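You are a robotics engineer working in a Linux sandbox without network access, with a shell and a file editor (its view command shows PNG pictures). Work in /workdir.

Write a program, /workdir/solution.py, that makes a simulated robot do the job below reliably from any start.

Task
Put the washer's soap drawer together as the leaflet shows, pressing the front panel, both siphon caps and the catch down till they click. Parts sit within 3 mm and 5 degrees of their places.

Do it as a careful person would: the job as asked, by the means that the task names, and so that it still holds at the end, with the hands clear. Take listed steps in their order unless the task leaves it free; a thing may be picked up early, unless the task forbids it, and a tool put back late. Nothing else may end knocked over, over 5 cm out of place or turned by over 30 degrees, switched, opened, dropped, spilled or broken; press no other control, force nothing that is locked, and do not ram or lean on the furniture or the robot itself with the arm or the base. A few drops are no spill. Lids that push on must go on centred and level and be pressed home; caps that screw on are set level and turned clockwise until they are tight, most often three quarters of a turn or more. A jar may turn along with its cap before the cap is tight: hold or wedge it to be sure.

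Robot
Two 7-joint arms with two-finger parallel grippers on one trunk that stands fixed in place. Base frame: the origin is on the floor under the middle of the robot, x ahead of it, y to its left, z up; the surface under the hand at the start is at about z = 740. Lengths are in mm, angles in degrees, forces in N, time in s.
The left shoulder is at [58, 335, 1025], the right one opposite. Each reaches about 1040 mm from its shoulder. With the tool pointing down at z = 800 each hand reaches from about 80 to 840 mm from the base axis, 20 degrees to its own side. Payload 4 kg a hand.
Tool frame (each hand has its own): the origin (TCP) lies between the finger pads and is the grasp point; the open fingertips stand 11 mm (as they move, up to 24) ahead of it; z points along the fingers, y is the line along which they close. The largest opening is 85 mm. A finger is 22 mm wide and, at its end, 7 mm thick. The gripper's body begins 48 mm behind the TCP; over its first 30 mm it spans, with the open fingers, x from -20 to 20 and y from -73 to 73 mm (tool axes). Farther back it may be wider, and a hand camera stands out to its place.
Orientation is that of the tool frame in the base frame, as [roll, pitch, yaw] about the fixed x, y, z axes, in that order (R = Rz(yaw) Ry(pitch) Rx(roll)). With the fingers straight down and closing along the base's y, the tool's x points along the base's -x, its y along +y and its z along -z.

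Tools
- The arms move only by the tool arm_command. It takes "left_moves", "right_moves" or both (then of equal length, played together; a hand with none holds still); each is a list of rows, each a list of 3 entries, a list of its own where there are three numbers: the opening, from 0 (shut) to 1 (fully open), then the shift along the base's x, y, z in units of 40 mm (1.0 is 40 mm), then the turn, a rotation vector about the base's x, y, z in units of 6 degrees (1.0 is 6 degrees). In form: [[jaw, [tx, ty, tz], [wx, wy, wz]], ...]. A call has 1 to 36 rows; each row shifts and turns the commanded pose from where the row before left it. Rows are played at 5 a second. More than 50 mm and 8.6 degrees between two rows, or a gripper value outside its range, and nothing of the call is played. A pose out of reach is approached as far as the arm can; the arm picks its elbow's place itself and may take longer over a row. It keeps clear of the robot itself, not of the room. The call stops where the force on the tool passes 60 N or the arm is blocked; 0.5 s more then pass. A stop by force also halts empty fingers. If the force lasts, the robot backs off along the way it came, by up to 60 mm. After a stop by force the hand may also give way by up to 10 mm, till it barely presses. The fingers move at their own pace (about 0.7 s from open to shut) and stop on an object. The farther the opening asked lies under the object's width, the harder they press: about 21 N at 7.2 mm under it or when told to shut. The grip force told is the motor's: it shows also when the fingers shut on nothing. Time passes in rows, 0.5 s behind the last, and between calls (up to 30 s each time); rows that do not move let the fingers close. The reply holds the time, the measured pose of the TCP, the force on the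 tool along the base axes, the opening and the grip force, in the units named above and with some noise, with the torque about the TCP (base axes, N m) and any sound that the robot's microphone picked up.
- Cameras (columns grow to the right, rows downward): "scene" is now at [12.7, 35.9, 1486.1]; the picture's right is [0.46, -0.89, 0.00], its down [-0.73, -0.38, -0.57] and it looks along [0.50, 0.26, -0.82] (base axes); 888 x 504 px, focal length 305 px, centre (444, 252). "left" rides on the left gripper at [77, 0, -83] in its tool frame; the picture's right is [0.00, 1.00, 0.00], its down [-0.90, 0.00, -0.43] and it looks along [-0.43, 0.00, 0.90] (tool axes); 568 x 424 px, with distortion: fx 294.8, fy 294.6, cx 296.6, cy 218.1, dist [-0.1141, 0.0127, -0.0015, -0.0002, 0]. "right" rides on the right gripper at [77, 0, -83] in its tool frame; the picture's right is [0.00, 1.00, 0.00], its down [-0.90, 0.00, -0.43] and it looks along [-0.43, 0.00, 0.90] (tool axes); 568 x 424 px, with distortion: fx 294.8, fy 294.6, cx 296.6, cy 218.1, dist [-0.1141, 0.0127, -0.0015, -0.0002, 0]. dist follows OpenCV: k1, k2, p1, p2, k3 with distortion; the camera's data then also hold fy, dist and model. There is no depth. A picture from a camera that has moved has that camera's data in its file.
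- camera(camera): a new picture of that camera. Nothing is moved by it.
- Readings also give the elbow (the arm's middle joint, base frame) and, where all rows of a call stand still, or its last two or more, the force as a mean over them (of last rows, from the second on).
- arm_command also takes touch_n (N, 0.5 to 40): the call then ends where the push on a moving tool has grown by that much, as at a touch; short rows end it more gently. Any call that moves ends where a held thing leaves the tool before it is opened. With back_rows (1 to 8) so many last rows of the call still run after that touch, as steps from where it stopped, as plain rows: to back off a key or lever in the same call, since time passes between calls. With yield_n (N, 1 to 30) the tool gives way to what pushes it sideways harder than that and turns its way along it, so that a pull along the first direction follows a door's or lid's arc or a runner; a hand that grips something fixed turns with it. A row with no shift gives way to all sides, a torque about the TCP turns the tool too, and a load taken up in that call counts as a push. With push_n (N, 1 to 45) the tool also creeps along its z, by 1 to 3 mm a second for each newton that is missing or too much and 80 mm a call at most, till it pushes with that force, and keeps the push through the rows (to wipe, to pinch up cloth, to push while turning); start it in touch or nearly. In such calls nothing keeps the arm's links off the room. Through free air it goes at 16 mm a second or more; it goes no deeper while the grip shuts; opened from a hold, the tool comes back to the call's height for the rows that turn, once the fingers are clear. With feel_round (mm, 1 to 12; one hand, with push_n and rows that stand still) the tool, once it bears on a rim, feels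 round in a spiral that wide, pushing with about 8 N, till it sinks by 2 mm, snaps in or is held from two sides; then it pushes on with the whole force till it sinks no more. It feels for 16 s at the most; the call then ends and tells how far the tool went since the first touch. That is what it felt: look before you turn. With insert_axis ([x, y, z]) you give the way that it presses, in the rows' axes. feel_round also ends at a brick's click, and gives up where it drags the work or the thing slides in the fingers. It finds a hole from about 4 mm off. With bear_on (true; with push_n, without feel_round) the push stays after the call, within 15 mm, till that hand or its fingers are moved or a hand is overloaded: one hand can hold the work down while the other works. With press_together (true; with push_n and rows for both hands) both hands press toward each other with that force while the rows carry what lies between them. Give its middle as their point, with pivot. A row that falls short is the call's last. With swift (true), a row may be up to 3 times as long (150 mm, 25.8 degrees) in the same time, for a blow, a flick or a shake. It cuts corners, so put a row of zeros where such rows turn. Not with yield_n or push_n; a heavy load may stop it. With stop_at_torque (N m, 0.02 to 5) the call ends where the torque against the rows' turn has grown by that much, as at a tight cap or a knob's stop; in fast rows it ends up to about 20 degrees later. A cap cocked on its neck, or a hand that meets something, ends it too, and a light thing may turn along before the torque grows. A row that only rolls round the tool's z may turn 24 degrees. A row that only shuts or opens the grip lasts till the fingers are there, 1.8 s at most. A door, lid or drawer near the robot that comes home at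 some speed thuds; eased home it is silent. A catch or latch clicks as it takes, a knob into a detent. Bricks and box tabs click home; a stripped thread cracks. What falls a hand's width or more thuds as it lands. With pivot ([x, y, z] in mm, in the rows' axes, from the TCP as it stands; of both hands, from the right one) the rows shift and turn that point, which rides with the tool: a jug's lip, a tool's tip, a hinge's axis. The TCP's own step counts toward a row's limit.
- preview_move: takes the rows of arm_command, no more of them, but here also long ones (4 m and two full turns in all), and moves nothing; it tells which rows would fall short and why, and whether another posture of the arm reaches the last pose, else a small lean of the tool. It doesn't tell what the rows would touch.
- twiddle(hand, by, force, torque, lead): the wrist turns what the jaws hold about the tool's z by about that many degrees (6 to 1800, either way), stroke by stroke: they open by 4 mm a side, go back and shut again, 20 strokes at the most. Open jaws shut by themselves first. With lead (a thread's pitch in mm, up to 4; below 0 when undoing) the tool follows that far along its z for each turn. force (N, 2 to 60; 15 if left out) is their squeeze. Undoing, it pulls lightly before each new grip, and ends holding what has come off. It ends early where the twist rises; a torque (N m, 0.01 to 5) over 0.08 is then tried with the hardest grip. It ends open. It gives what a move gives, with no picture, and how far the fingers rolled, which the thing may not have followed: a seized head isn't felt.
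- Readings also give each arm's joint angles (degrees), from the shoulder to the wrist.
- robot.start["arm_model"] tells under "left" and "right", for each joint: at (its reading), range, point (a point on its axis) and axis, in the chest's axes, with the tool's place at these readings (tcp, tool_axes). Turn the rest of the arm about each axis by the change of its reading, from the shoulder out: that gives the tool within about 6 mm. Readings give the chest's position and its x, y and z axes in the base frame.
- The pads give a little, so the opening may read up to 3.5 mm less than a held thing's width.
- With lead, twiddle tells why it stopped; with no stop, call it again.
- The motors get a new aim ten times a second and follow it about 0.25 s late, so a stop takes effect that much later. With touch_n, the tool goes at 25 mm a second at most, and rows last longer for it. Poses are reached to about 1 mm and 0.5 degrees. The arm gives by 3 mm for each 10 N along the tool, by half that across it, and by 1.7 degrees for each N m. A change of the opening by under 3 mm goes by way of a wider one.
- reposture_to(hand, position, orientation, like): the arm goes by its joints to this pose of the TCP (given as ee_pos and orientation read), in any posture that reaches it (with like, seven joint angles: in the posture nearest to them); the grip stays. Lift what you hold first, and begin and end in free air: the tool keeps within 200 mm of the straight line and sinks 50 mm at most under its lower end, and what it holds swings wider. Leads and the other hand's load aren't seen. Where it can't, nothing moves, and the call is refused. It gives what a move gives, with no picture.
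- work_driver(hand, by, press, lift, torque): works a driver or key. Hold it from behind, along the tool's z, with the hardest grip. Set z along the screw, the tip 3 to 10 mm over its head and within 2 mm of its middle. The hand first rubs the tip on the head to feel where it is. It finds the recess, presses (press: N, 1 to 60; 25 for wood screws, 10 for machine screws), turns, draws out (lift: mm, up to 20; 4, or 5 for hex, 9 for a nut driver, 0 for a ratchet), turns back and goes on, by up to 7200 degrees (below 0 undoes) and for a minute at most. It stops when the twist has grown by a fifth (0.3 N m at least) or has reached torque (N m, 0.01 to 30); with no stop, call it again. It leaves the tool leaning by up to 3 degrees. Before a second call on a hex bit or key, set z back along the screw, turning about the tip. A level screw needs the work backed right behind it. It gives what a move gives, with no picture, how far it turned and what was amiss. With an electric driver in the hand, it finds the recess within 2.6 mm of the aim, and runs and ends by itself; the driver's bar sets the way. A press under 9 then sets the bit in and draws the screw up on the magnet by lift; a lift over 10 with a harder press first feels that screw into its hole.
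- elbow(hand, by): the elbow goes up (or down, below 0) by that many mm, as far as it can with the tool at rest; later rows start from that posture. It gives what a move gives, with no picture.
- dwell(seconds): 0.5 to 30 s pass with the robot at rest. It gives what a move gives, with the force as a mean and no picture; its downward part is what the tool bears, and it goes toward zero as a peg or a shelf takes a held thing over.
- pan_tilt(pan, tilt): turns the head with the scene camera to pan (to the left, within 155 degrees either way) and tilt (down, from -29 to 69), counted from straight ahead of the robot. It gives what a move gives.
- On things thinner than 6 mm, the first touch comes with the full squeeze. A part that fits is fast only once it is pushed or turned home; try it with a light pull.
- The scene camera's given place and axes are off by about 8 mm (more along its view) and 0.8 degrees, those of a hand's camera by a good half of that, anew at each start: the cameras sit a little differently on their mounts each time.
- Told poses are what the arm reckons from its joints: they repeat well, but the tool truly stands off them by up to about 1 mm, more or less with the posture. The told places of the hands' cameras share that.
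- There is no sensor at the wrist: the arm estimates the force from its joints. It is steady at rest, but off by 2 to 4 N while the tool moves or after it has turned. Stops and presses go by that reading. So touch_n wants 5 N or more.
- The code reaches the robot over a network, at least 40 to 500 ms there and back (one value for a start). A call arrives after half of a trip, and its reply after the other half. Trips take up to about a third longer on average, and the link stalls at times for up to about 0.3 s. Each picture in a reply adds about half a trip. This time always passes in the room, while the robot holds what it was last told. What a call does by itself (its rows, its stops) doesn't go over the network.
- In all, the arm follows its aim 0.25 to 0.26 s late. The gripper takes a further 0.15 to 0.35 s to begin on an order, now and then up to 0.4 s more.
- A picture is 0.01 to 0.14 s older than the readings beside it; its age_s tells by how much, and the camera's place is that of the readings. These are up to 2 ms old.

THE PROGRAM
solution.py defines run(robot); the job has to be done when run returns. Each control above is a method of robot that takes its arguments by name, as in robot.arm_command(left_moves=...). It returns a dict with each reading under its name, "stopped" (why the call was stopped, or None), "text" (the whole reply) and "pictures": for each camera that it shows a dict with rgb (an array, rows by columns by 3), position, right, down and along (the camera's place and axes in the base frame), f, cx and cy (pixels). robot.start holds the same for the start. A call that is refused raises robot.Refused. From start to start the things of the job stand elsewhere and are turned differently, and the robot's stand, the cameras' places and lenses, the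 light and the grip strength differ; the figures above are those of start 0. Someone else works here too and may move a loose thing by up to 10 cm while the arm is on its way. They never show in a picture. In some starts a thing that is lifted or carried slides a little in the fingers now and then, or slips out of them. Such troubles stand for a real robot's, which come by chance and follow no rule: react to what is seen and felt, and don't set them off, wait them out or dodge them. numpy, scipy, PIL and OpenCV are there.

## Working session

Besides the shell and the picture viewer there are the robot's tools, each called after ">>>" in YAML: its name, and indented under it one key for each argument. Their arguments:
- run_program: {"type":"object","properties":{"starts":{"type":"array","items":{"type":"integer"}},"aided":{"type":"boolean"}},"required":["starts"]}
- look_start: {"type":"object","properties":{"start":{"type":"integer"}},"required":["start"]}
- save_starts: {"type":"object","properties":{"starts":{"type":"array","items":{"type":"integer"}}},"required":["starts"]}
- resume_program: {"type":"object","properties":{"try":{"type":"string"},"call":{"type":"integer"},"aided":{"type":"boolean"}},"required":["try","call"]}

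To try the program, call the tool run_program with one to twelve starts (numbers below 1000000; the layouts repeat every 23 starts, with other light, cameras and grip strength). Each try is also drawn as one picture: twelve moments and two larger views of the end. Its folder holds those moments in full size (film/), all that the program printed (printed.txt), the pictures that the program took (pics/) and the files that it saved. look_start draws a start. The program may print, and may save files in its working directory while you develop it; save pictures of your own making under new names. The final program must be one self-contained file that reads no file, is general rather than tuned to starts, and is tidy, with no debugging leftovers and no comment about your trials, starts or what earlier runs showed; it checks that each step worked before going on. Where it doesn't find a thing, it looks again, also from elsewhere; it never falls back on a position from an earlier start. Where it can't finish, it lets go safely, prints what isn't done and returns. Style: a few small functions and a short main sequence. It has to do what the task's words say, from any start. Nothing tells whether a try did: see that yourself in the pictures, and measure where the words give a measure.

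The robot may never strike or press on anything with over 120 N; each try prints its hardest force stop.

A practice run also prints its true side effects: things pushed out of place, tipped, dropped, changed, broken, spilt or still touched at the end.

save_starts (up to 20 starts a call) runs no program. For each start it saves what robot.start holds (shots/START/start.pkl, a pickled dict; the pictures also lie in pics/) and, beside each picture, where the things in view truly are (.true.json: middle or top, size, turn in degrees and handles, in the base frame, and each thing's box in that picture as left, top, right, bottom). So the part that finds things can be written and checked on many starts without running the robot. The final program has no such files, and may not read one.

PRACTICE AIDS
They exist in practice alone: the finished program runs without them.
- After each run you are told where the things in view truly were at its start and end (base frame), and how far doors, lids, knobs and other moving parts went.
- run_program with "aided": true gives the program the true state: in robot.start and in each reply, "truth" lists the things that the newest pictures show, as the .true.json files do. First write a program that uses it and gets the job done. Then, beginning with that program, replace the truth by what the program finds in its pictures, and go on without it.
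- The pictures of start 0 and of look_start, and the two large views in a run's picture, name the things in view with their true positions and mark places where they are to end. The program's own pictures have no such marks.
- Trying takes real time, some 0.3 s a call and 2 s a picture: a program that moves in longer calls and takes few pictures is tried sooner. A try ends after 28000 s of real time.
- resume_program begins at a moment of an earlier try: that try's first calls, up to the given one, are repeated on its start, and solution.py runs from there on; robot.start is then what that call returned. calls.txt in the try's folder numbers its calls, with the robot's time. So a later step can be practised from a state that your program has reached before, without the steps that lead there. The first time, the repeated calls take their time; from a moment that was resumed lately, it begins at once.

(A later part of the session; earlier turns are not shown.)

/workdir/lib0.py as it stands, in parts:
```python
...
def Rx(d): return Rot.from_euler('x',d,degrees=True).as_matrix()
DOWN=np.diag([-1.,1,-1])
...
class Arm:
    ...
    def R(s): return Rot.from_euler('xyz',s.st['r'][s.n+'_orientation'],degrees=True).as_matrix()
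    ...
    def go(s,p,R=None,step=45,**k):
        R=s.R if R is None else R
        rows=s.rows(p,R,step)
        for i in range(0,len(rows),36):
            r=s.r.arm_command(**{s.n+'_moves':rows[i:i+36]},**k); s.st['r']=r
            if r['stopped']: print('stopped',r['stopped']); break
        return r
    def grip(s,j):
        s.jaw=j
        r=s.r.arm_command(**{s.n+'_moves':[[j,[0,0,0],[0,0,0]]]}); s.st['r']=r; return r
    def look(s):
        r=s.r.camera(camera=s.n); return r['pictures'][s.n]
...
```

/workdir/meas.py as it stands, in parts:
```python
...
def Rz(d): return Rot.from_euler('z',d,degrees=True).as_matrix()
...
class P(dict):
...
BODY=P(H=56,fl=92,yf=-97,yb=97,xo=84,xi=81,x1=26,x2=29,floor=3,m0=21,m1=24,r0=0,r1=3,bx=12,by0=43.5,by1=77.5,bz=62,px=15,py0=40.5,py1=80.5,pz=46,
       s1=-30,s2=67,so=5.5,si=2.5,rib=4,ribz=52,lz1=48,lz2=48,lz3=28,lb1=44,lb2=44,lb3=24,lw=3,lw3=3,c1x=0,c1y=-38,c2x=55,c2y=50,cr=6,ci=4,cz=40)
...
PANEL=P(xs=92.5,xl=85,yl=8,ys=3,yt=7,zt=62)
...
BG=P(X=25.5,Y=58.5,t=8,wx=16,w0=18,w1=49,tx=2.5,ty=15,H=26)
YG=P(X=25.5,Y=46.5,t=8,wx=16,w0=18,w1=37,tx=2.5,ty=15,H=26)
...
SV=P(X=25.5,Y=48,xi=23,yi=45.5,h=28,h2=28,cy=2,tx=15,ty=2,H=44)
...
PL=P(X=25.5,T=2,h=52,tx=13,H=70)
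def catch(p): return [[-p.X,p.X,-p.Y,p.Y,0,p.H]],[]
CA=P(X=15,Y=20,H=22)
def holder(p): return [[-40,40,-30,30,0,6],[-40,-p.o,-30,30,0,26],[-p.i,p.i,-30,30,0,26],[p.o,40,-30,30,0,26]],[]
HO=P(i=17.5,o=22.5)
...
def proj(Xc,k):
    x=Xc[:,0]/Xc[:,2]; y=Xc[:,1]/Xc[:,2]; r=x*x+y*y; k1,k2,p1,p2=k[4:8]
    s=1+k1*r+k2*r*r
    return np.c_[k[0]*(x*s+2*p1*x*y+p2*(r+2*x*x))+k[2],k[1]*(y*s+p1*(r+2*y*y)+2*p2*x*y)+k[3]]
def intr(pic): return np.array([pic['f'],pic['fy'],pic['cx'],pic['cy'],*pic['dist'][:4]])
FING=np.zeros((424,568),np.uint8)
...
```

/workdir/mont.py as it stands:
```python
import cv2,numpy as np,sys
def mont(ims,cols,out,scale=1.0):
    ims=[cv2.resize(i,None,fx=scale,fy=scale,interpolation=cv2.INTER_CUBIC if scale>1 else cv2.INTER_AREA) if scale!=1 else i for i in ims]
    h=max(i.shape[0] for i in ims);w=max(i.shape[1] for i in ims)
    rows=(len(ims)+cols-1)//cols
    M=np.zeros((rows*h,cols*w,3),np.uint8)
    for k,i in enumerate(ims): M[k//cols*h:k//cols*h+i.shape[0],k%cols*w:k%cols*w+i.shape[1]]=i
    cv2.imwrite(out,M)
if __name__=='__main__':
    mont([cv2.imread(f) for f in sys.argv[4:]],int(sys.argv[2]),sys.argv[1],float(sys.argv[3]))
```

```bash
cd /workdir; python3 - <<'E'
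import cv2,glob,pickle,numpy as np
from mont import mont
D=pickle.load(open('runs/007_start8/log.pkl','rb'))
for l in D['log']: print(l['tag'],l['hand'],l['p'],l['q'])
ims=[]
for s in (1,6,8,9,13):
    D=pickle.load(open(f'runs/007_start{s}/log.pkl','rb'))
    ims+=[l['pic']['rgb'][:,:,::-1] for l in D['log'][:4]]
mont(ims,4,'v/a.png',.8)
E
cat runs/007_start8/calls.txt | tr '\n' ';'
```

```text
survey left [ 469.6  250.  1089.8] [58.6, 25.4, 74.9, 83.0, -24.5, 90.2, -175.4]
survey right [ 470.5 -249.1 1090.4] [3.4, 15.1, -10.2, 81.0, 2.6, 84.3, 156.4]
survey left [ 692.1  231.5 1079.3] [29.3, 63.0, 113.1, 38.3, -90.2, 116.8, -175.6]
survey right [ 699.4 -230.7 1080.7] [8.4, 45.3, -6.3, 32.8, 7.8, 94.4, 158.5]
cal left [663.  147.7 974.1] [39.5, 72.5, 111.2, 49.5, -90.4, 115.8, -175.5]
cal left [663.  147.8 974. ] [39.5, 72.5, 111.2, 49.5, -90.4, 115.8, -175.5]
cal left [662.  147.2 974. ] [39.7, 72.6, 111.3, 49.9, -90.3, 115.8, -175.3]
cal right [671.6  72.7 956. ] [26.5, 54.1, -19.9, 41.6, 16.6, 70.2, 150.9]
cal right [648.8  98.3 949.2] [31.3, 51.2, -11.8, 47.8, 9.9, 64.3, 98.3]
cal right [651.1  64.9 947.4] [38.7, 42.5, 10.6, 67.8, -11.6, 45.4, 7.9]
1 1.5 s arm_command;2 3.9 s arm_command;3 5.2 s dwell;4 5.6 s camera;5 7.1 s dwell;6 7.4 s camera;7 10.8 s arm_command;8 12.2 s dwell;9 12.5 s camera;10 15.2 s arm_command;11 18.0 s arm_command;12 19.4 s dwell;13 19.8 s camera;14 23.2 s arm_command;15 26.7 s arm_command;16 28.0 s dwell;17 28.4 s camera;18 29.6 s arm_command;19 31.0 s dwell;20 31.4 s camera;21 32.6 s arm_command;22 33.9 s dwell;23 34.3 s camera;24 35.6 s arm_command;25 39.2 s arm_command;26 40.5 s dwell;27 40.9 s camera;28 43.8 s arm_command;29 45.2 s dwell;30 45.5 s camera;31 49.5 s arm_command;32 50.9 s dwell;33 51.2 s camera;34 54.7 s arm_command;
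```

View /workdir/v/a.png

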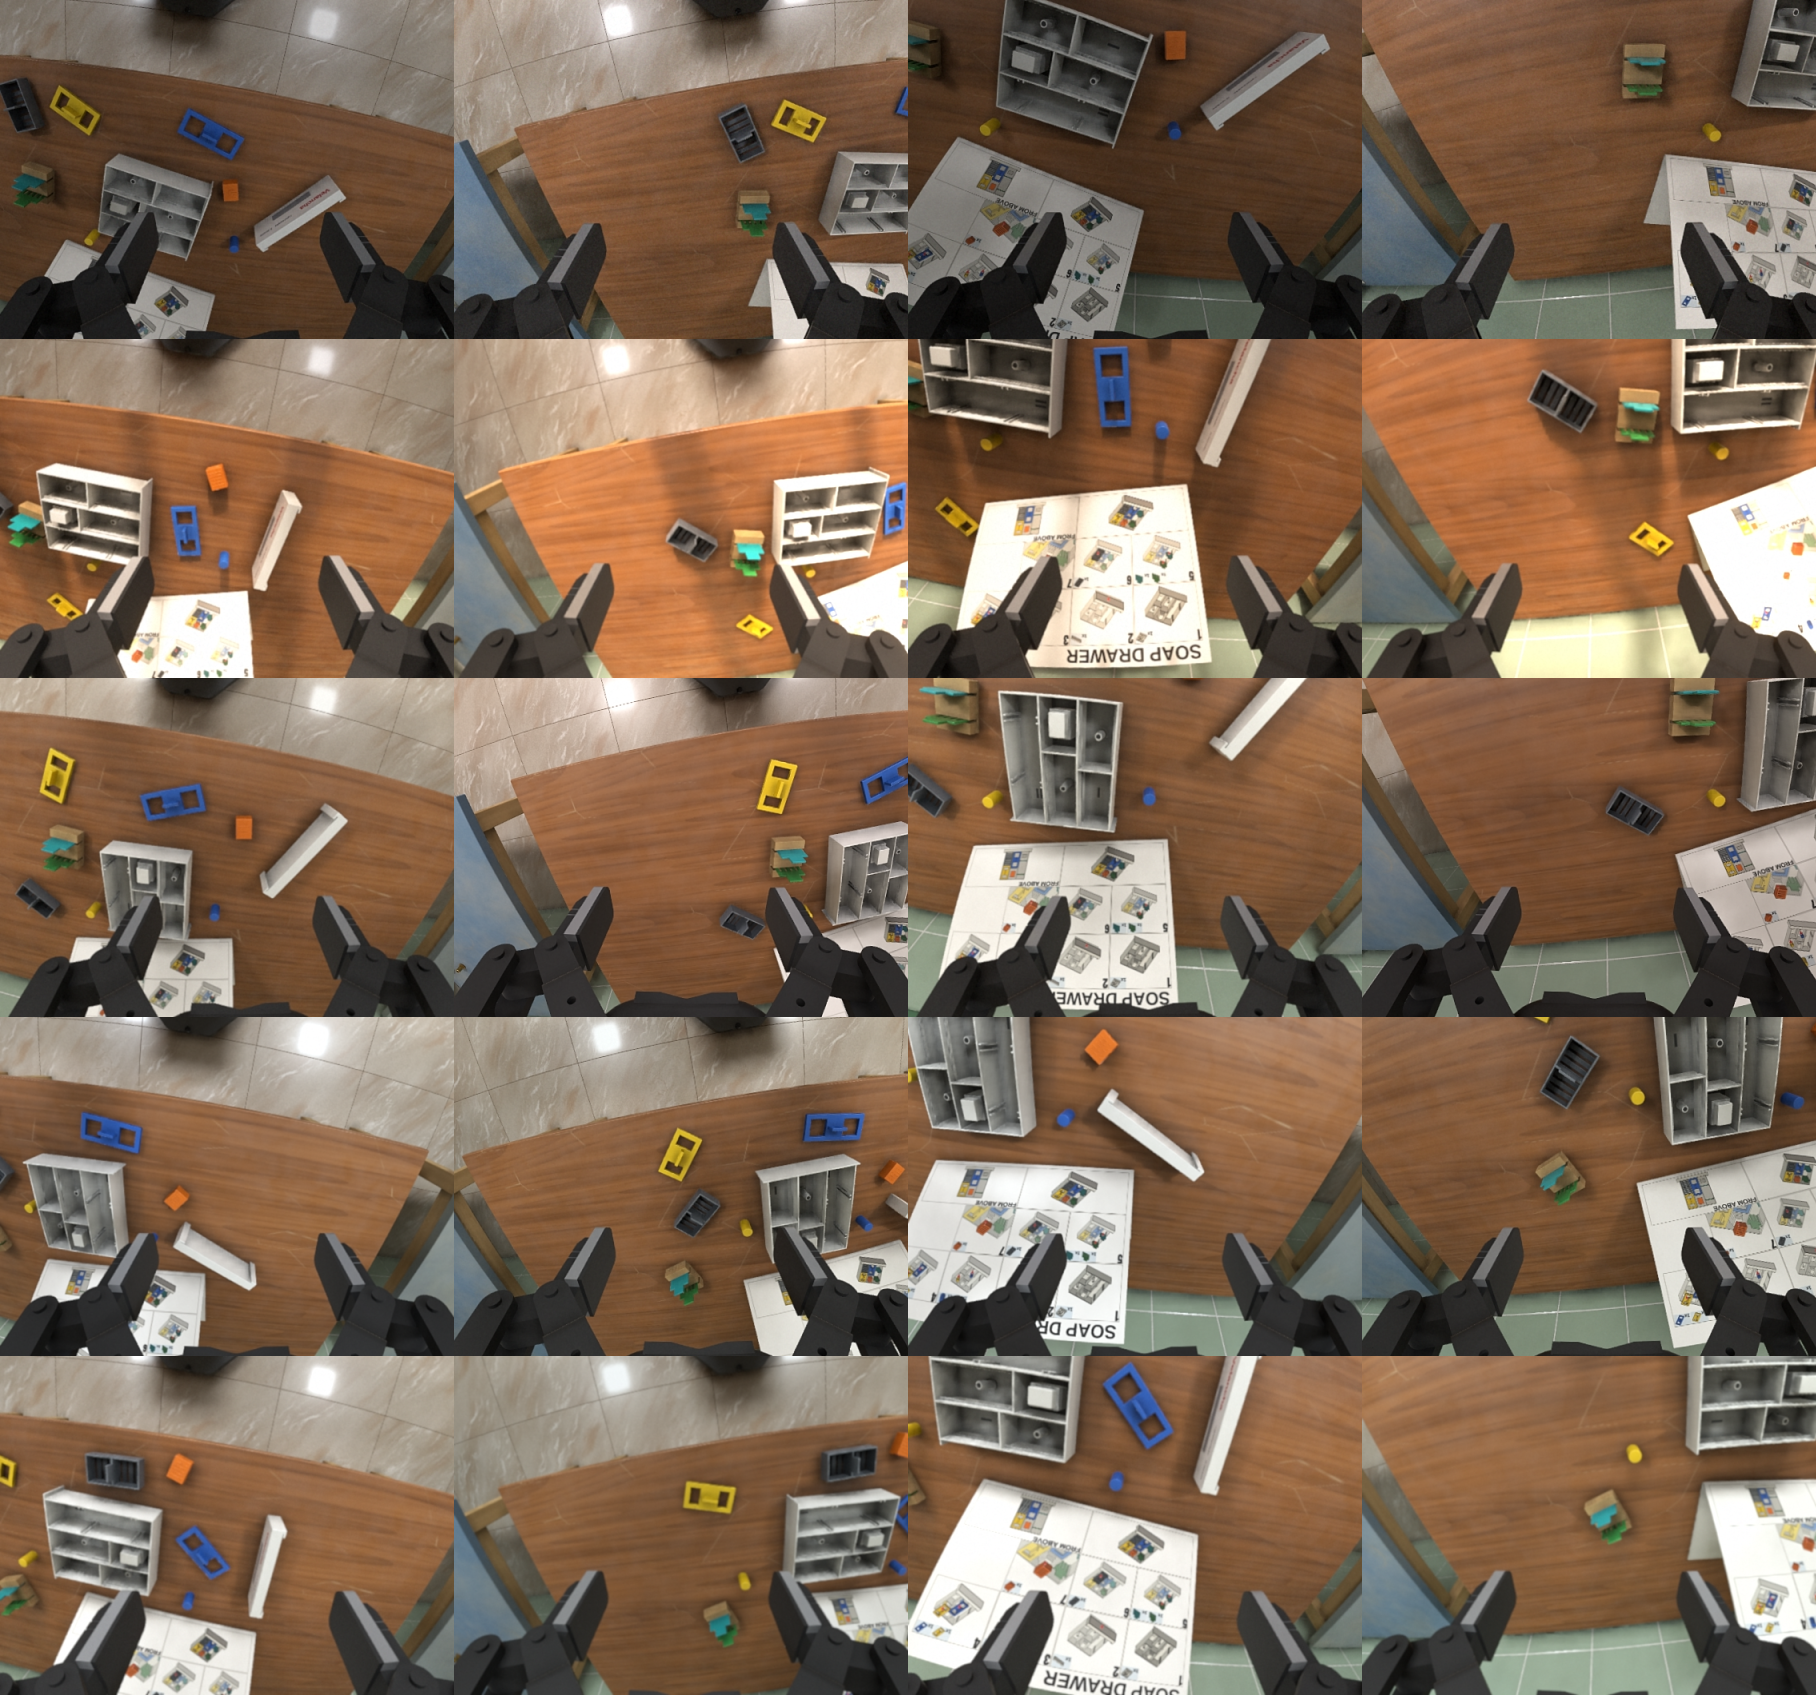

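```bash
cd /workdir; python3 - <<'E'
import pickle,numpy as np
for s in range(26):
    d=pickle.load(open(f'shots/{s}/start.pkl','rb'))
    print(s,np.round(d['left_joint angles']).astype(int),np.round(d['right_joint angles']).astype(int),np.round(d['left_orientation']),np.round(d['right_orientation']))
for s in (1,5):
  D=pickle.load(open(f'runs/007_start{s}/log.pkl','rb'))
  for l in D['log']: print(l['tag'],l['hand'],l['p'],l['q'],l['w'])
E
```

```text
0 [-21  31 -47  84  23  76 153] [ -8  18 -44  87  13  80 143] [-180.    0.  180.] [-180.    0. -180.]
1 [-28  21 -52  83  17  84 156] [ -4  32 -41  77  20  78 143] [ 180.   -0. -180.] [ 180.    0. -180.]
2 [ -7  19 -24  86   8  77 162] [ -8  18 -44  86  13  81 143] [ 180.    0. -180.] [180.   0. 180.]
3 [-39  30 -72  90  29  80 144] [ -3  20 -41  85  13  80 142] [ 180.    0. -180.] [180.   0. 180.]
4 [-35  44 -75  78  42  88 144] [ -2  32 -39  76  20  78 143] [ 180.    0. -180.] [ 180.    0. -180.]
5 [-34  26 -64  87  24  81 149] [ 17  24 -23  79   9  80 140] [-180.    0.  180.] [-180.    0.  180.]
6 [-34  18 -70  90  17  84 143] [  4  19 -33  78  10  87 144] [180.   0. 180.] [-180.    0.  180.]
7 [-14  24 -39  88  15  74 154] [ 15  21 -23  74   8  87 142] [-180.    0. -180.] [180.  -0. 180.]
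8 [  36   25   54   90  -20   75 -160] [ 23  23 -15  72   6  86 142] [ 180.    0. -180.] [180.  -0. 180.]
9 [  0  33 -38  77  20  76 142] [-38  33 -78  85  33  88 140] [180.  -0. 180.] [180.   0. 180.]
10 [ -3  30 -39  75  19  81 145] [-36  33 -80  80  33  93 140] [-180.    0. -180.] [ 180.    0. -180.]
11 [ -1  14 -32  86   8  81 150] [-25  32 -61  87  28  78 141] [-180.    0. -180.] [180.   0. 180.]
12 [ -4  33 -41  80  21  76 142] [-37  32 -77  83  31  89 142] [-180.    0. -180.] [-180.    0.  180.]
13 [ -5  19 -22  85   7  78 163] [-25  30 -57  90  26  74 145] [180.   0. 180.] [-180.    0.  180.]
14 [  6  22 -33  85  12  77 140] [-27  32 -68  80  29  87 141] [-180.    0.  180.] [-180.    0. -180.]
15 [ -8  31 -43  81  21  76 144] [-16  30 -55  78  25  84 143] [-180.    0.  180.] [-180.    0.  180.]
16 [-11  24 -38  81  15  80 153] [ -4  20 -43  87  14  78 141] [-180.    0.  180.] [180.   0. 180.]
17 [  1  13 -26  90   6  79 152] [  2  22 -38  83  14  80 139] [180.   0. 180.] [-180.    0.  180.]
18 [135 -45  80  90  45  97 128] [-10  31 -46  80  22  78 143] [-180.    0. -180.] [-180.    0.  180.]
19 [  31   34   70   89  -32   80 -139] [  7  20 -32  76  11  86 141] [-180.    0.  180.] [180.   0. 180.]
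20 [  30   29   47   86  -22   74 -161] [-14  32 -50  85  25  75 142] [-180.    0. -180.] [-180.   -0.  180.]
21 [  4  34 -35  74  19  78 142] [-38  38 -81  90  38  85 135] [-180.    0. -180.] [-180.    0.  180.]
22 [  9  18 -25  78   8  86 146] [-25  32 -62  87  29  78 141] [-180.    0.  180.] [-180.    0.  180.]
23 [128 -40  94  96  41  83 140] [  2  21 -38  82  13  81 140] [-180.    0. -180.] [-180.    0.  180.]
24 [-32  33 -72  83  31  86 140] [ -18   24   28   78  -11   81 -135] [ 180.    0. -180.] [-180.    0. -180.]
25 [-46  39 -92  89  39  92 135] [  1  33 -37  75  19  79 142] [180.   0. 180.] [-180.    0.  180.]
survey left [ 470.   249.8 1090.5] [-22.8, 20.9, -49.7, 80.2, 15.8, 86.1, 143.9] 85.1
survey right [ 469.6 -249.7 1089.8] [-18.0, 19.1, -41.5, 80.4, 12.5, 85.4, 147.3] 85.1
survey left [ 699.9  230.2 1079. ] [0.6, 49.2, -39.1, 31.4, 33.8, 97.9, 150.3] 85.1
survey right [ 699.7 -229.9 1080.4] [1.7, 48.0, -33.1, 31.9, 28.7, 96.7, 151.5] 85.1
cal left [690.2 114.3 961.1] [9.4, 58.2, -38.3, 34.7, 32.3, 91.3, 143.8] 85.1
cal left [683.1 115.8 959.9] [9.4, 52.3, -28.5, 45.1, 23.1, 81.8, 70.1] 85.1
cal left [632.4 133.9 945.7] [12.1, 30.0, -9.8, 92.0, 9.0, 33.5, -6.4] 85.1
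cal right [662.9  88.2 956.1] [25.2, 58.9, -36.9, 35.5, 33.3, 77.7, 144.1] 85.1
cal right [665.3  91.4 956.5] [29.1, 59.3, -25.3, 30.5, 23.3, 79.8, 73.4] 85.1
cal right [641.   72.6 945.5] [29.1, 42.8, -11.0, 68.4, 11.3, 44.7, -7.2] 85.1
survey left [ 470.   250.3 1090.2] [-28.6, 24.5, -61.2, 80.1, 21.3, 87.7, 138.8] 85.1
survey right [ 470.1 -250.2 1090.4] [-2.8, 15.4, -18.5, 81.1, 4.9, 84.1, 154.5] 85.1
survey left [ 699.5  230.1 1080.5] [-1.0, 50.4, -47.4, 31.0, 40.3, 99.3, 148.4] 85.1
survey right [ 699.4 -230.3 1080. ] [5.9, 46.3, -15.4, 31.9, 14.5, 95.4, 156.3] 85.1
cal left [672.4 111.  961.6] [6.0, 57.0, -47.2, 41.6, 38.5, 89.8, 139.9] 85.1
cal left [665.3 110.8 959.9] [6.7, 50.8, -35.7, 50.9, 28.3, 80.0, 66.3] 85.1
cal left [614.6 132.  946.3] [7.8, 28.8, -17.2, 95.1, 16.3, 32.8, -12.9] 85.1
cal right [646.   84.5 956.2] [27.9, 53.5, -22.3, 43.0, 19.7, 72.0, 147.2] 85.1
cal right [648.2  87.1 957.2] [32.4, 54.0, -9.5, 39.1, 8.4, 74.4, 77.0] 85.1
cal right [622.8  68.7 946.1] [39.6, 39.7, 8.2, 73.3, -8.3, 42.4, 6.2] 85.1
```

```bash
cd /workdir; cat > col.py <<'E'
from meas import *
import glob
N={'soap drawer body':(body,BODY),'drawer front panel':(panel,PANEL),'blue grille':(grille,BG),'yellow grille':(grille,YG),'tablet sieve':(sieve,SV),'liquid gate':(plate,PL),'powder comb':(plate,PL),'release catch':(catch,CA),'blue siphon cap':(catch,P(X=8,Y=8,H=36)),'yellow siphon cap':(catch,P(X=8,Y=8,H=36)),'small pine holder':(holder,HO)}
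def label(l,T):
    p=l['pic']; R=np.array([p['right'],p['down'],p['along']]).T; c=np.array(p['position']); lab=np.zeros((424,568),np.uint8)
    for k,(n,(f,q)) in sorted(enumerate(N.items()),key=lambda e:-e[0] if 'holder' in e[1][0] else e[0]):
        if n not in T: continue
        t=T[n]; o=np.array([*t['centre'][:2],t['foot_top_z'][0]])
        for b in f(q)[0]:
            X=np.array([[x,y,z] for x in b[:2] for y in b[2:4] for z in b[4:]])@Rz(t['yaw']).T+o; Xc=(X-c)@R
            if (Xc[:,2]<30).any() or ((Xc[:,:2]**2).sum(1)>3*Xc[:,2]**2).any(): continue
            cv2.fillConvexPoly(lab,cv2.convexHull(proj(Xc,intr(p)).round().astype(np.int32)),k+1)
    return lab
if __name__=='__main__':
  np.set_printoptions(precision=2,suppress=True,linewidth=200)
  from mont import mont
  out=[]
  for s in (1,2,3,4,5,6,7,8,9,11,13,21):
    D=pickle.load(open(f'runs/007_start{s}/log.pkl','rb'))
    for l in D['log'][:2]:
        im=l['pic']['rgb'].astype(float); lab=label(l,D['truth']); lab[FING>0]=0
        tb=np.median(im[130:270].reshape(-1,3),0); r=[]
        for k,n in enumerate(N):
            m=cv2.erode((lab==k+1).astype(np.uint8),np.ones((5,5)))>0
            if m.sum()>15 and k in (0,3,4,7,10): r.append(n.split()[-1][:4]+str(np.median(im[m],0).astype(int)))
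        print(s,l['hand'][0],tb.astype(int),*r)
E
python3 col.py
```

```text
1 l [94 66 44] body[88 88 87] gril[138 116  25] siev[30 29 28] catc[144  73  24] hold[76 59 39]
1 r [119  86  59] body[112 108 103] gril[190 157  36] siev[48 47 50] hold[114  88  59]
2 l [145 101  62] body[135 130 116] gril[167 135  27] siev[46 47 45] catc[233 135  59] hold[118  90  55]
2 r [141 100  62] body[130 125 108] gril[201 168  35] siev[51 51 50] hold[151 123  78]
3 l [130  93  65] body[96 94 88] gril[128 101  22] catc[238 128  55] hold[87 64 40]
3 r [125  85  54] body[106  99  88] gril[161 127  30] siev[54 49 47] hold[123  89  55]
4 l [164 113  67] body[135 126 108] gril[233 199  61] siev[69 63 57] catc[223 116  40] hold[207 162  99]
4 r [163 112  70] body[162 143 120] gril[237 188  52] siev[93 70 53] hold[140 105  63]
5 l [157  96  54] body[146 126 105] gril[237 181  44] catc[233 110  33] hold[222 157  90]
5 r [142  92  56] body[134 118  99] gril[218 175  48] siev[46 43 40] hold[213 159  96]
6 l [154 100  60] body[130 117 102] gril[231 177  27] siev[83 77 72] catc[240 121  40] hold[222 165 101]
6 r [197 130  79] body[190 168 142] gril[255 228  48] siev[75 69 63] hold[255 214 131]
7 l [123  76  42] body[112  99  80] gril[201 154  28] siev[39 35 31] catc[188  88  27] hold[114  82  45]
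7 r [144  95  54] body[147 134 110] gril[211 165  31] siev[59 51 42] hold[166 128  75]
8 l [130  90  59] body[118 116 108] gril[205 172  47] siev[52 53 53] catc[198 102  38] hold[137 108  75]
8 r [141  96  65] body[114 106  97] gril[235 192  45] siev[53 52 54] hold[157 123  83]
9 l [142 101  69] body[120 121 117] siev[66 67 70] catc[211 113  43]
9 r [127  89  59] body[98 96 88] gril[190 161  38] siev[45 46 48] catc[198 105  39]
11 l [156  98  56] body[125 109  90] gril[178 129  29] catc[240 116  35] hold[96 64 33]
11 r [146  95  55] body[128 115  94] gril[212 162  31] siev[57 51 44] catc[195  90  22] hold[147 105  61]
13 l [140  99  67] body[132 132 127] gril[100  70  32] siev[49 51 52] catc[226 121  48] hold[102  73  47]
13 r [121  87  59] body[117 117 111] gril[189 161  40] siev[41 45 46] catc[190 103  40] hold[139 113  76]
21 l [161 104  61] body[117 102  83] gril[239 214  80] catc[244 135  58]
21 r [158  94  53] body[129 108  89] gril[255 218  71] siev[65 57 52] catc[235 116  42] hold[203 141  80]
```

```bash
cd /workdir; cat > e3.py <<'E'
def snap(A,tag,other=None):
    A.st['r']=r=A.r.dwell(seconds=0.5)
    pic=A.look()
    A.st.setdefault('log',[]).append(dict(tag=tag,hand=A.n,p=A.p,R=A.R,pic=pic,w=r[A.n+'_gripper_width'],r={k:v for k,v in r.items() if k!='pictures'}))
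def run(robot):
    np.set_printoptions(precision=2,suppress=True)
    st={'r':robot.start}
    L=Arm(robot,'left',st); R=Arm(robot,'right',st)
    T={t['name']:t for t in robot.start['truth']}
    R.go([430,-450,1060],Rz(-30)@DOWN)
    L.go([500,200,900],Rz(30)@DOWN)
    Z=[[1,[0,0,0],[0,0,0]]]
    for i in range(3):
        st['r']=r=robot.arm_command(left_moves=Z*2); print('still',L.p,r['left_orientation'],r['t'])
    for i in range(3):
        L.go([500,200,900],Rz(30)@DOWN); print('fix',L.p,st['r']['left_orientation'],st['r']['t'])
    for d in (.2,.2,.2,.2,-.2,-.2,-.2,-.2,1,1,-1,-1):
        st['r']=r=robot.arm_command(left_moves=[[1,[d/40,0,0],[0,0,d/12]]]+Z); print(d,L.p,r['left_orientation'])
    for j in (1,.6,.4,.25,.06,0):
        L.go([500,200,900]); L.grip(j); snap(L,'own')
        L.go([500,200,775]); r=L.go([500,200,740],step=2,touch_n=6); print(j,r['left_gripper_width'],L.p,r['left_contact_force'],r['stopped'])
        st['r']=r=robot.dwell(seconds=1); print(L.p,r['left_contact_force'])
    L.go([500,200,1000]); 
    L.go([560,80,1000],Rz(90)@DOWN); R.go([540,-110,1030],Rx(90)@DOWN)
    L.go([560,80,1000],Rz(0)@DOWN)
    L.go([580,50,1000],Rz(90-25)@DOWN)
    for j in (1,.4,.06):
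        L.grip(j); snap(R,'side')
    L.go([580,50,1000],Rz(-25+180)@DOWN); L.grip(.4); snap(R,'side')
    R.go([500,-200,1030])
    for n,z,j,dy in (('blue siphon cap',783,.5,0),('release catch',770,.7,0),('drawer front panel',812,.6,0)):
        t=T[n]; c=np.array(t['centre']); a=t['yaw']%180 if 'panel' in n else (t['yaw']+90)%180 if 'catch' in n else 90
        if 'panel' in n: c=c+Rz(t['yaw'])@[0,-2.7,0]
        L.grip(j); L.go([c[0],c[1],950],Rz(a)@DOWN); L.go([c[0],c[1],z],step=20); r=L.grip(0); print(n,r['left_gripper_width'],r['left_gripper_force'],L.p)
        snap(L,'grip'); L.go([c[0],c[1],950]); snap(L,'held')
        Rs=Rz(-20)@Rx(-90)@Rz(0 if 'panel' not in n else 0)@DOWN
        for dx in ((0,) if 'panel' not in n else (-70,70)):
            L.go([540+dx,70,1000],Rs); R.go([525,-30,1000] if 'panel' not in n else [520,-50,1000]); snap(R,'under'); R.go([500,-200,1030])
        L.go([c[0],c[1],950],Rz(a)@DOWN); L.go([c[0],c[1],z+.5],step=20); L.grip(j); L.go([c[0],c[1],950])
    pickle.dump(dict(log=st['log'],truth=T),open('log.pkl','wb'))
E
sed -i 's/L.go(\[500,200,900\]/L.go([480,330,900]/g; s/L.go(\[500,200,775\])/L.go([440,330,775])/; s/L.go(\[500,200,740\]/L.go([440,330,740]/; s/L.go(\[500,200,1000\])/L.go([440,330,1000])/; s/L.go(\[480,330,900\]); L.grip/L.go([440,330,900]); L.grip/' e3.py
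cat lib0.py e3.py > solution.py
```

```text
(no output)
```

>>> run_program:
  starts: [14]
  aided: true

```text
start 14: the program ran to its end; ended at 207 s after 140 calls; force stops 0; side effects: none; picture: runs/008_start14/film.png
truly, at the start (base frame, mm): soap drawer body middle [587.0, -27.0, 771.0], turned -178.0 degrees; blue grille middle [406.0, -1.0, 753.0], turned 58.0 degrees; yellow grille middle [551.0, -227.0, 753.0], turned -49.0 degrees; tablet sieve middle [517.0, -400.0, 762.0], turned 170.0 degrees; liquid gate middle [652.0, -317.0, 781.0], turned -116.0 degrees; powder comb middle [687.0, -335.0, 781.0], turned -116.0 degrees; blue siphon cap middle [597.0, 108.0, 758.0], turned -26.0 degrees; yellow siphon cap middle [643.0, -236.0, 758.0], turned 106.0 degrees; release catch middle [442.0, 115.0, 751.0], turned -107.0 degrees; drawer front panel middle [570.0, 258.0, 773.0], turned -161.0 degrees; small pine holder middle [670.0, -326.0, 753.0], turned -26.0 degrees
truly, at the end (base frame, mm): soap drawer body middle [587.0, -27.0, 771.0], turned -178.0 degrees; blue grille middle [406.0, -1.0, 753.0], turned 58.0 degrees; yellow grille middle [551.0, -227.0, 753.0], turned -49.0 degrees; tablet sieve middle [517.0, -400.0, 762.0], turned 170.0 degrees; liquid gate middle [652.0, -317.0, 781.0], turned -116.0 degrees; blue siphon cap middle [597.0, 109.0, 758.0], turned -26.0 degrees; yellow siphon cap middle [643.0, -236.0, 758.0], turned 106.0 degrees; release catch middle [443.0, 115.0, 751.0], turned -107.0 degrees; drawer front panel middle [570.0, 256.0, 773.0], turned -161.0 degrees; small pine holder middle [670.0, -326.0, 753.0], turned -26.0 degrees; leaflet middle [852.0, -72.0, 873.0], turned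 -86.0 degrees
s on the row's line, as far along as the tool got
1 85.3 [439.6 330.7 750.7] [-0.3, 0.0, 1.9] stopped in row 15 (left hand): the force on the tool changed by as much as was asked; the commanded pose now lies on the row's line, as far along as the tool got
[439.6 330.6 750.7] [-0.4, -0.3, 1.6]
stopped stopped in row 10 (left hand): the force on the tool changed by as much as was asked; the commanded pose now lies on the row's line, as far along as the tool got
0.6 51.2 [440.4 330.3 760.7] [0.1, 0.6, 1.2] stopped in row 10 (left hand): the force on the tool changed by as much as was asked; the commanded pose now lies on the row's line, as far along as the tool got
[440.3 330.4 760.7] [0.1, 0.3, 0.8]
stopped stopped in row 9 (left hand): the force on the tool changed by as much as was asked; the commanded pose now lies on the row's line, as far along as the tool got
0.4 34.4 [440.6 330.  763. ] [-0.1, -0.2, 0.1] stopped in row 9 (left hand): the force on the tool changed by as much as was asked; the commanded pose now lies on the row's line, as far along as the tool got
[440.5 330.  763. ] [-0.3, -0.4, -0.6]
stopped stopped in row 9 (left hand): the force on the tool changed by as much as was asked; the commanded pose now lies on the row's line, as far along as the tool got
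0.25 21.2 [440.5 330.1 763.9] [0.5, 0.9, 0.6] stopped in row 9 (left hand): the force on the tool changed by as much as was asked; the commanded pose now lies on the row's line, as far along as the tool got
[440.5 330.1 763.9] [0.5, 0.7, 0.3]
stopped stopped in row 8 (left hand): the force on the tool changed by as much as was asked; the commanded pose now lies on the row's line, as far along as the tool got
0.06 4.8 [440.3 329.7 764. ] [-0.8, 0.2, 1.4] stopped in row 8 (left hand): the force on the tool changed by as much as was asked; the commanded pose now lies on the row's line, as far along as the tool got
[440.5 329.7 764. ] [-0.5, 0.2, 0.6]
stopped stopped in row 8 (left hand): the force on the tool changed by as much as was asked; the commanded pose now lies on the row's line, as far along as the tool got
0 0.0 [439.7 329.9 763.8] [-0.3, -0.6, 0.6] stopped in row 8 (left hand): the force on the tool changed by as much as was asked; the commanded pose now lies on the row's line, as far along as the tool got
[439.9 329.9 763.8] [-0.1, -0.7, -0.2]
blue siphon cap 20.4 27.8 [597.1 107.6 783.3]
release catch 30.0 27.7 [441.7 115.1 768.9]
drawer front panel 20.8 27.4 [568.9 260.1 811.7]
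```

```bash
cd /workdir; head -18 runs/008_start14/printed.txt; python3 - <<'E'
import cv2,glob,pickle,numpy as np
from mont import mont
D=pickle.load(open('runs/008_start14/log.pkl','rb'))['log']
print([(i,l['tag']) for i,l in enumerate(D)])
mont([l['pic']['rgb'][:,:,::-1] for l in D if l['tag'] in('side','under')],4,'v/a.png',.88)
mont([l['pic']['rgb'][:,:,::-1] for l in [D[i] for i in (0,2,4,10,11,14,16,17)]],4,'v/b.png',.88)
E
```

```text
still [480.  330.4 899.5] [179.9, 0.0, -150.0] 5.4
still [480.  330.3 899.5] [179.9, 0.0, -150.0] 6.5
still [480.  330.3 899.5] [179.9, 0.0, -150.0] 7.5
fix [480.1 330.6 901. ] [179.9, 0.1, -150.0] 8.4
fix [480.1 329.2 899.4] [-179.7, -0.3, -150.0] 9.3
fix [480.2 330.2 900.5] [179.9, 0.1, -150.0] 10.1
0.2 [480.2 330.1 900.4] [179.9, 0.0, -150.0]
0.2 [480.2 330.1 900.4] [179.9, 0.0, -150.0]
0.2 [480.2 330.1 900.4] [179.9, 0.0, -150.0]
0.2 [481.1 329.8 900.3] [179.9, 0.0, -149.5]
-0.2 [481.1 329.9 900.4] [179.9, 0.0, -149.5]
-0.2 [480.4 329.9 900.5] [179.9, 0.0, -149.5]
-0.2 [480.4 330.  900.5] [179.9, 0.0, -150.0]
-0.2 [480.4 329.9 900.5] [179.9, 0.0, -150.0]
1 [481.2 329.8 900.4] [179.9, 0.0, -149.5]
1 [482.4 329.6 900.5] [179.9, 0.0, -149.0]
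-1 [481.2 329.8 900.5] [179.9, 0.1, -149.5]
-1 [480.1 330.1 900.2] [179.9, 0.1, -150.0]
[(0, 'own'), (1, 'own'), (2, 'own'), (3, 'own'), (4, 'own'), (5, 'own'), (6, 'side'), (7, 'side'), (8, 'side'), (9, 'side'), (10, 'grip'), (11, 'held'), (12, 'under'), (13, 'grip'), (14, 'held'), (15, 'under'), (16, 'grip'), (17, 'held'), (18, 'under'), (19, 'under')]
```

View /workdir/v/a.png

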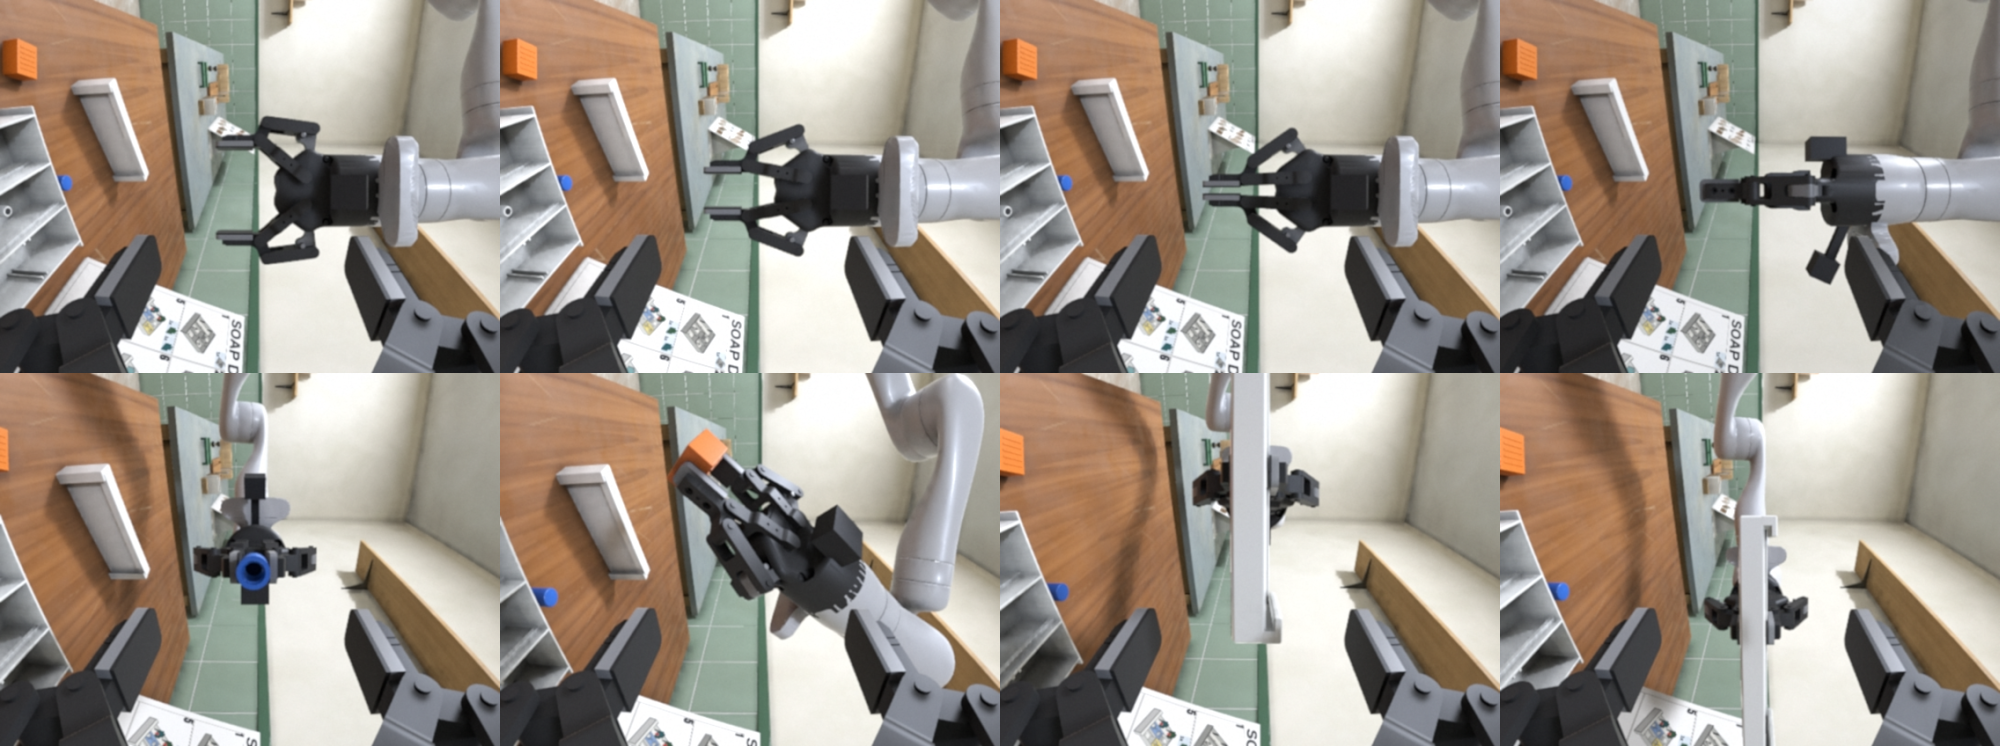

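View /workdir/v/b.png

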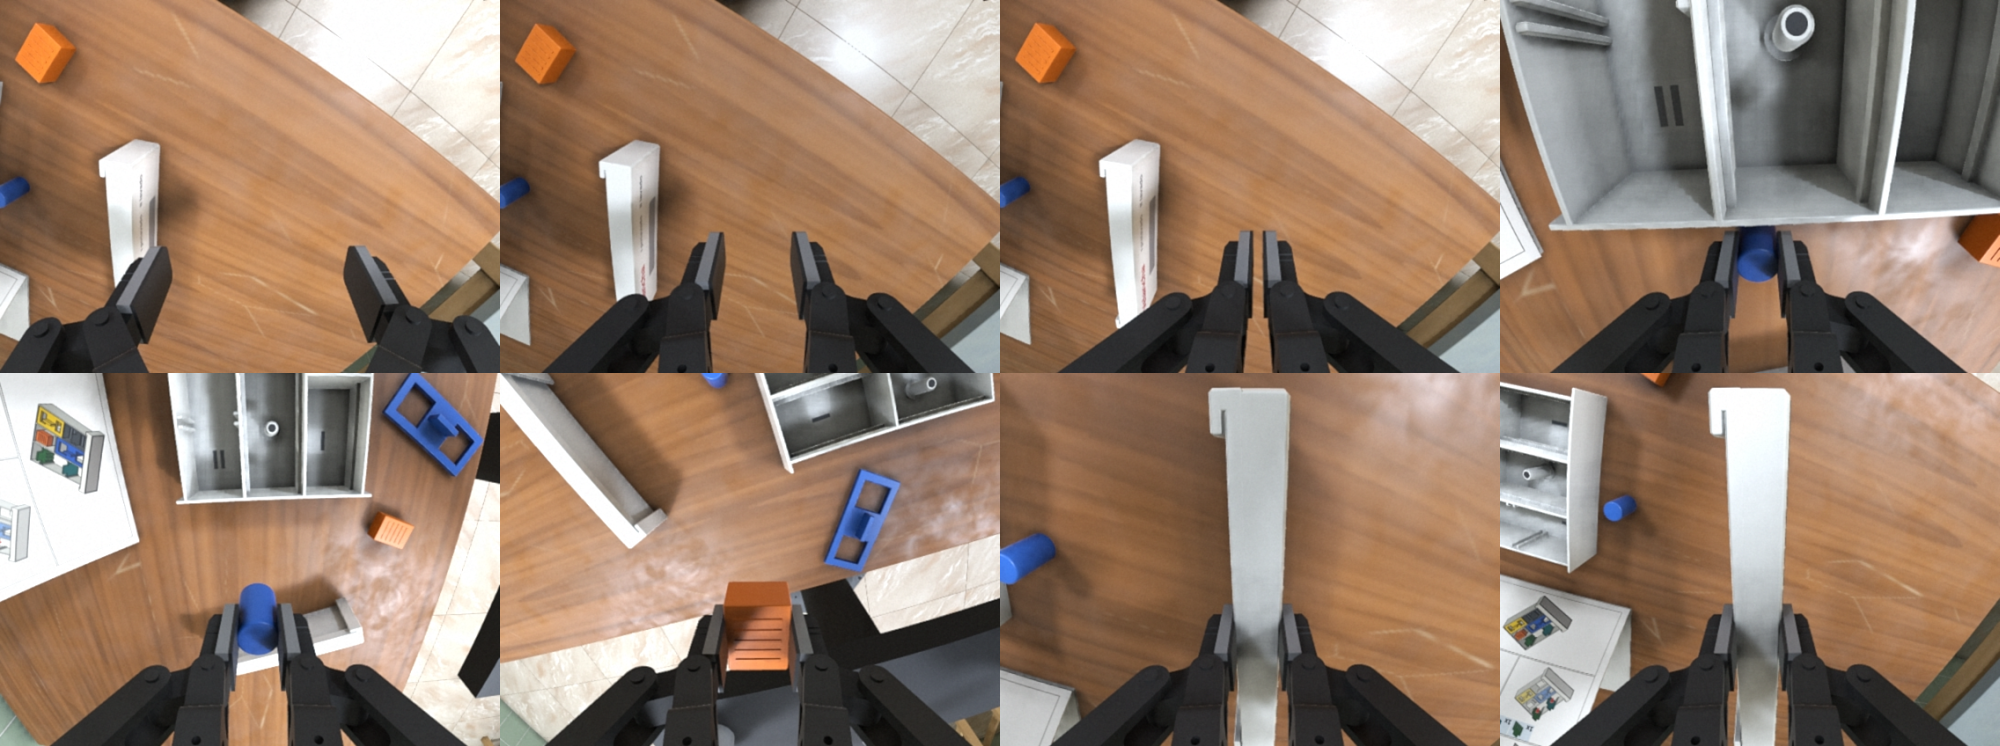

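```bash
cd /workdir
cat > e4.py <<'E'
def run(robot):
    np.set_printoptions(precision=2,suppress=True,linewidth=200)
    st={'r':robot.start}
    L=Arm(robot,'left',st); R=Arm(robot,'right',st)
    C={'p':L.p,'R':L.R}
    def go(p,Rm,step=45,still=2,tag='',**k):
        d=np.array(p)-C['p']; w=Rot.from_matrix(Rm@C['R'].T).as_rotvec(degrees=True)
        n=int(max(1,np.ceil(np.linalg.norm(d)/step),np.ceil(np.linalg.norm(w)/8)))
        r=st['r']=robot.arm_command(left_moves=[[1,list(d/n/40),list(w/n/6)]]*n+[[1,[0,0,0],[0,0,0]]]*still,**k)
        C['p']=np.array(p,float); C['R']=Rm
        if tag: print(tag,L.p-p,Rot.from_matrix(L.R@Rm.T).as_rotvec(degrees=True),r['left_joint angles'],r['left_contact_force'],r['stopped'] or '')
    R.go([430,-450,1060],Rz(-30)@DOWN)
    p=np.array([600,100,900.]); R0=Rz(90)@DOWN
    go(p,R0,tag='first')
    for i in range(1,13): go(p,Rz(.1*i)@R0,tag=f'yaw{i}')
    go(p,R0,tag='back')
    for ax in range(2):
        for i in range(1,9): go(p+np.eye(3)[ax]*.2*i,R0,tag=f'ax{ax} {i}')
        go(p,R0,tag='back')
    for step,k in ((45,{}),(3,{}),(1,{}),(2,dict(touch_n=8))):
        for i in range(4):
            q=p+[.3*i,-.3*i,0]; Rq=Rz(.15*i)@R0
            go(q+[0,0,12],Rq,tag=' up'); go(q,Rq,step=step,tag=f'desc{step}',**k)
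    for i in range(6):
        q=p+[.3*i,-.3*i,0]; Rq=Rz(.15*i)@R0
        go(q+[3,3,3],Rz(2)@Rq); go(q,Rq,tag='diag')
    for i in range(4):
        r=st['r']=robot.dwell(seconds=3); print(L.p-C['p'])
E
cat lib0.py e4.py > solution.py
```

```text
(no output)
```

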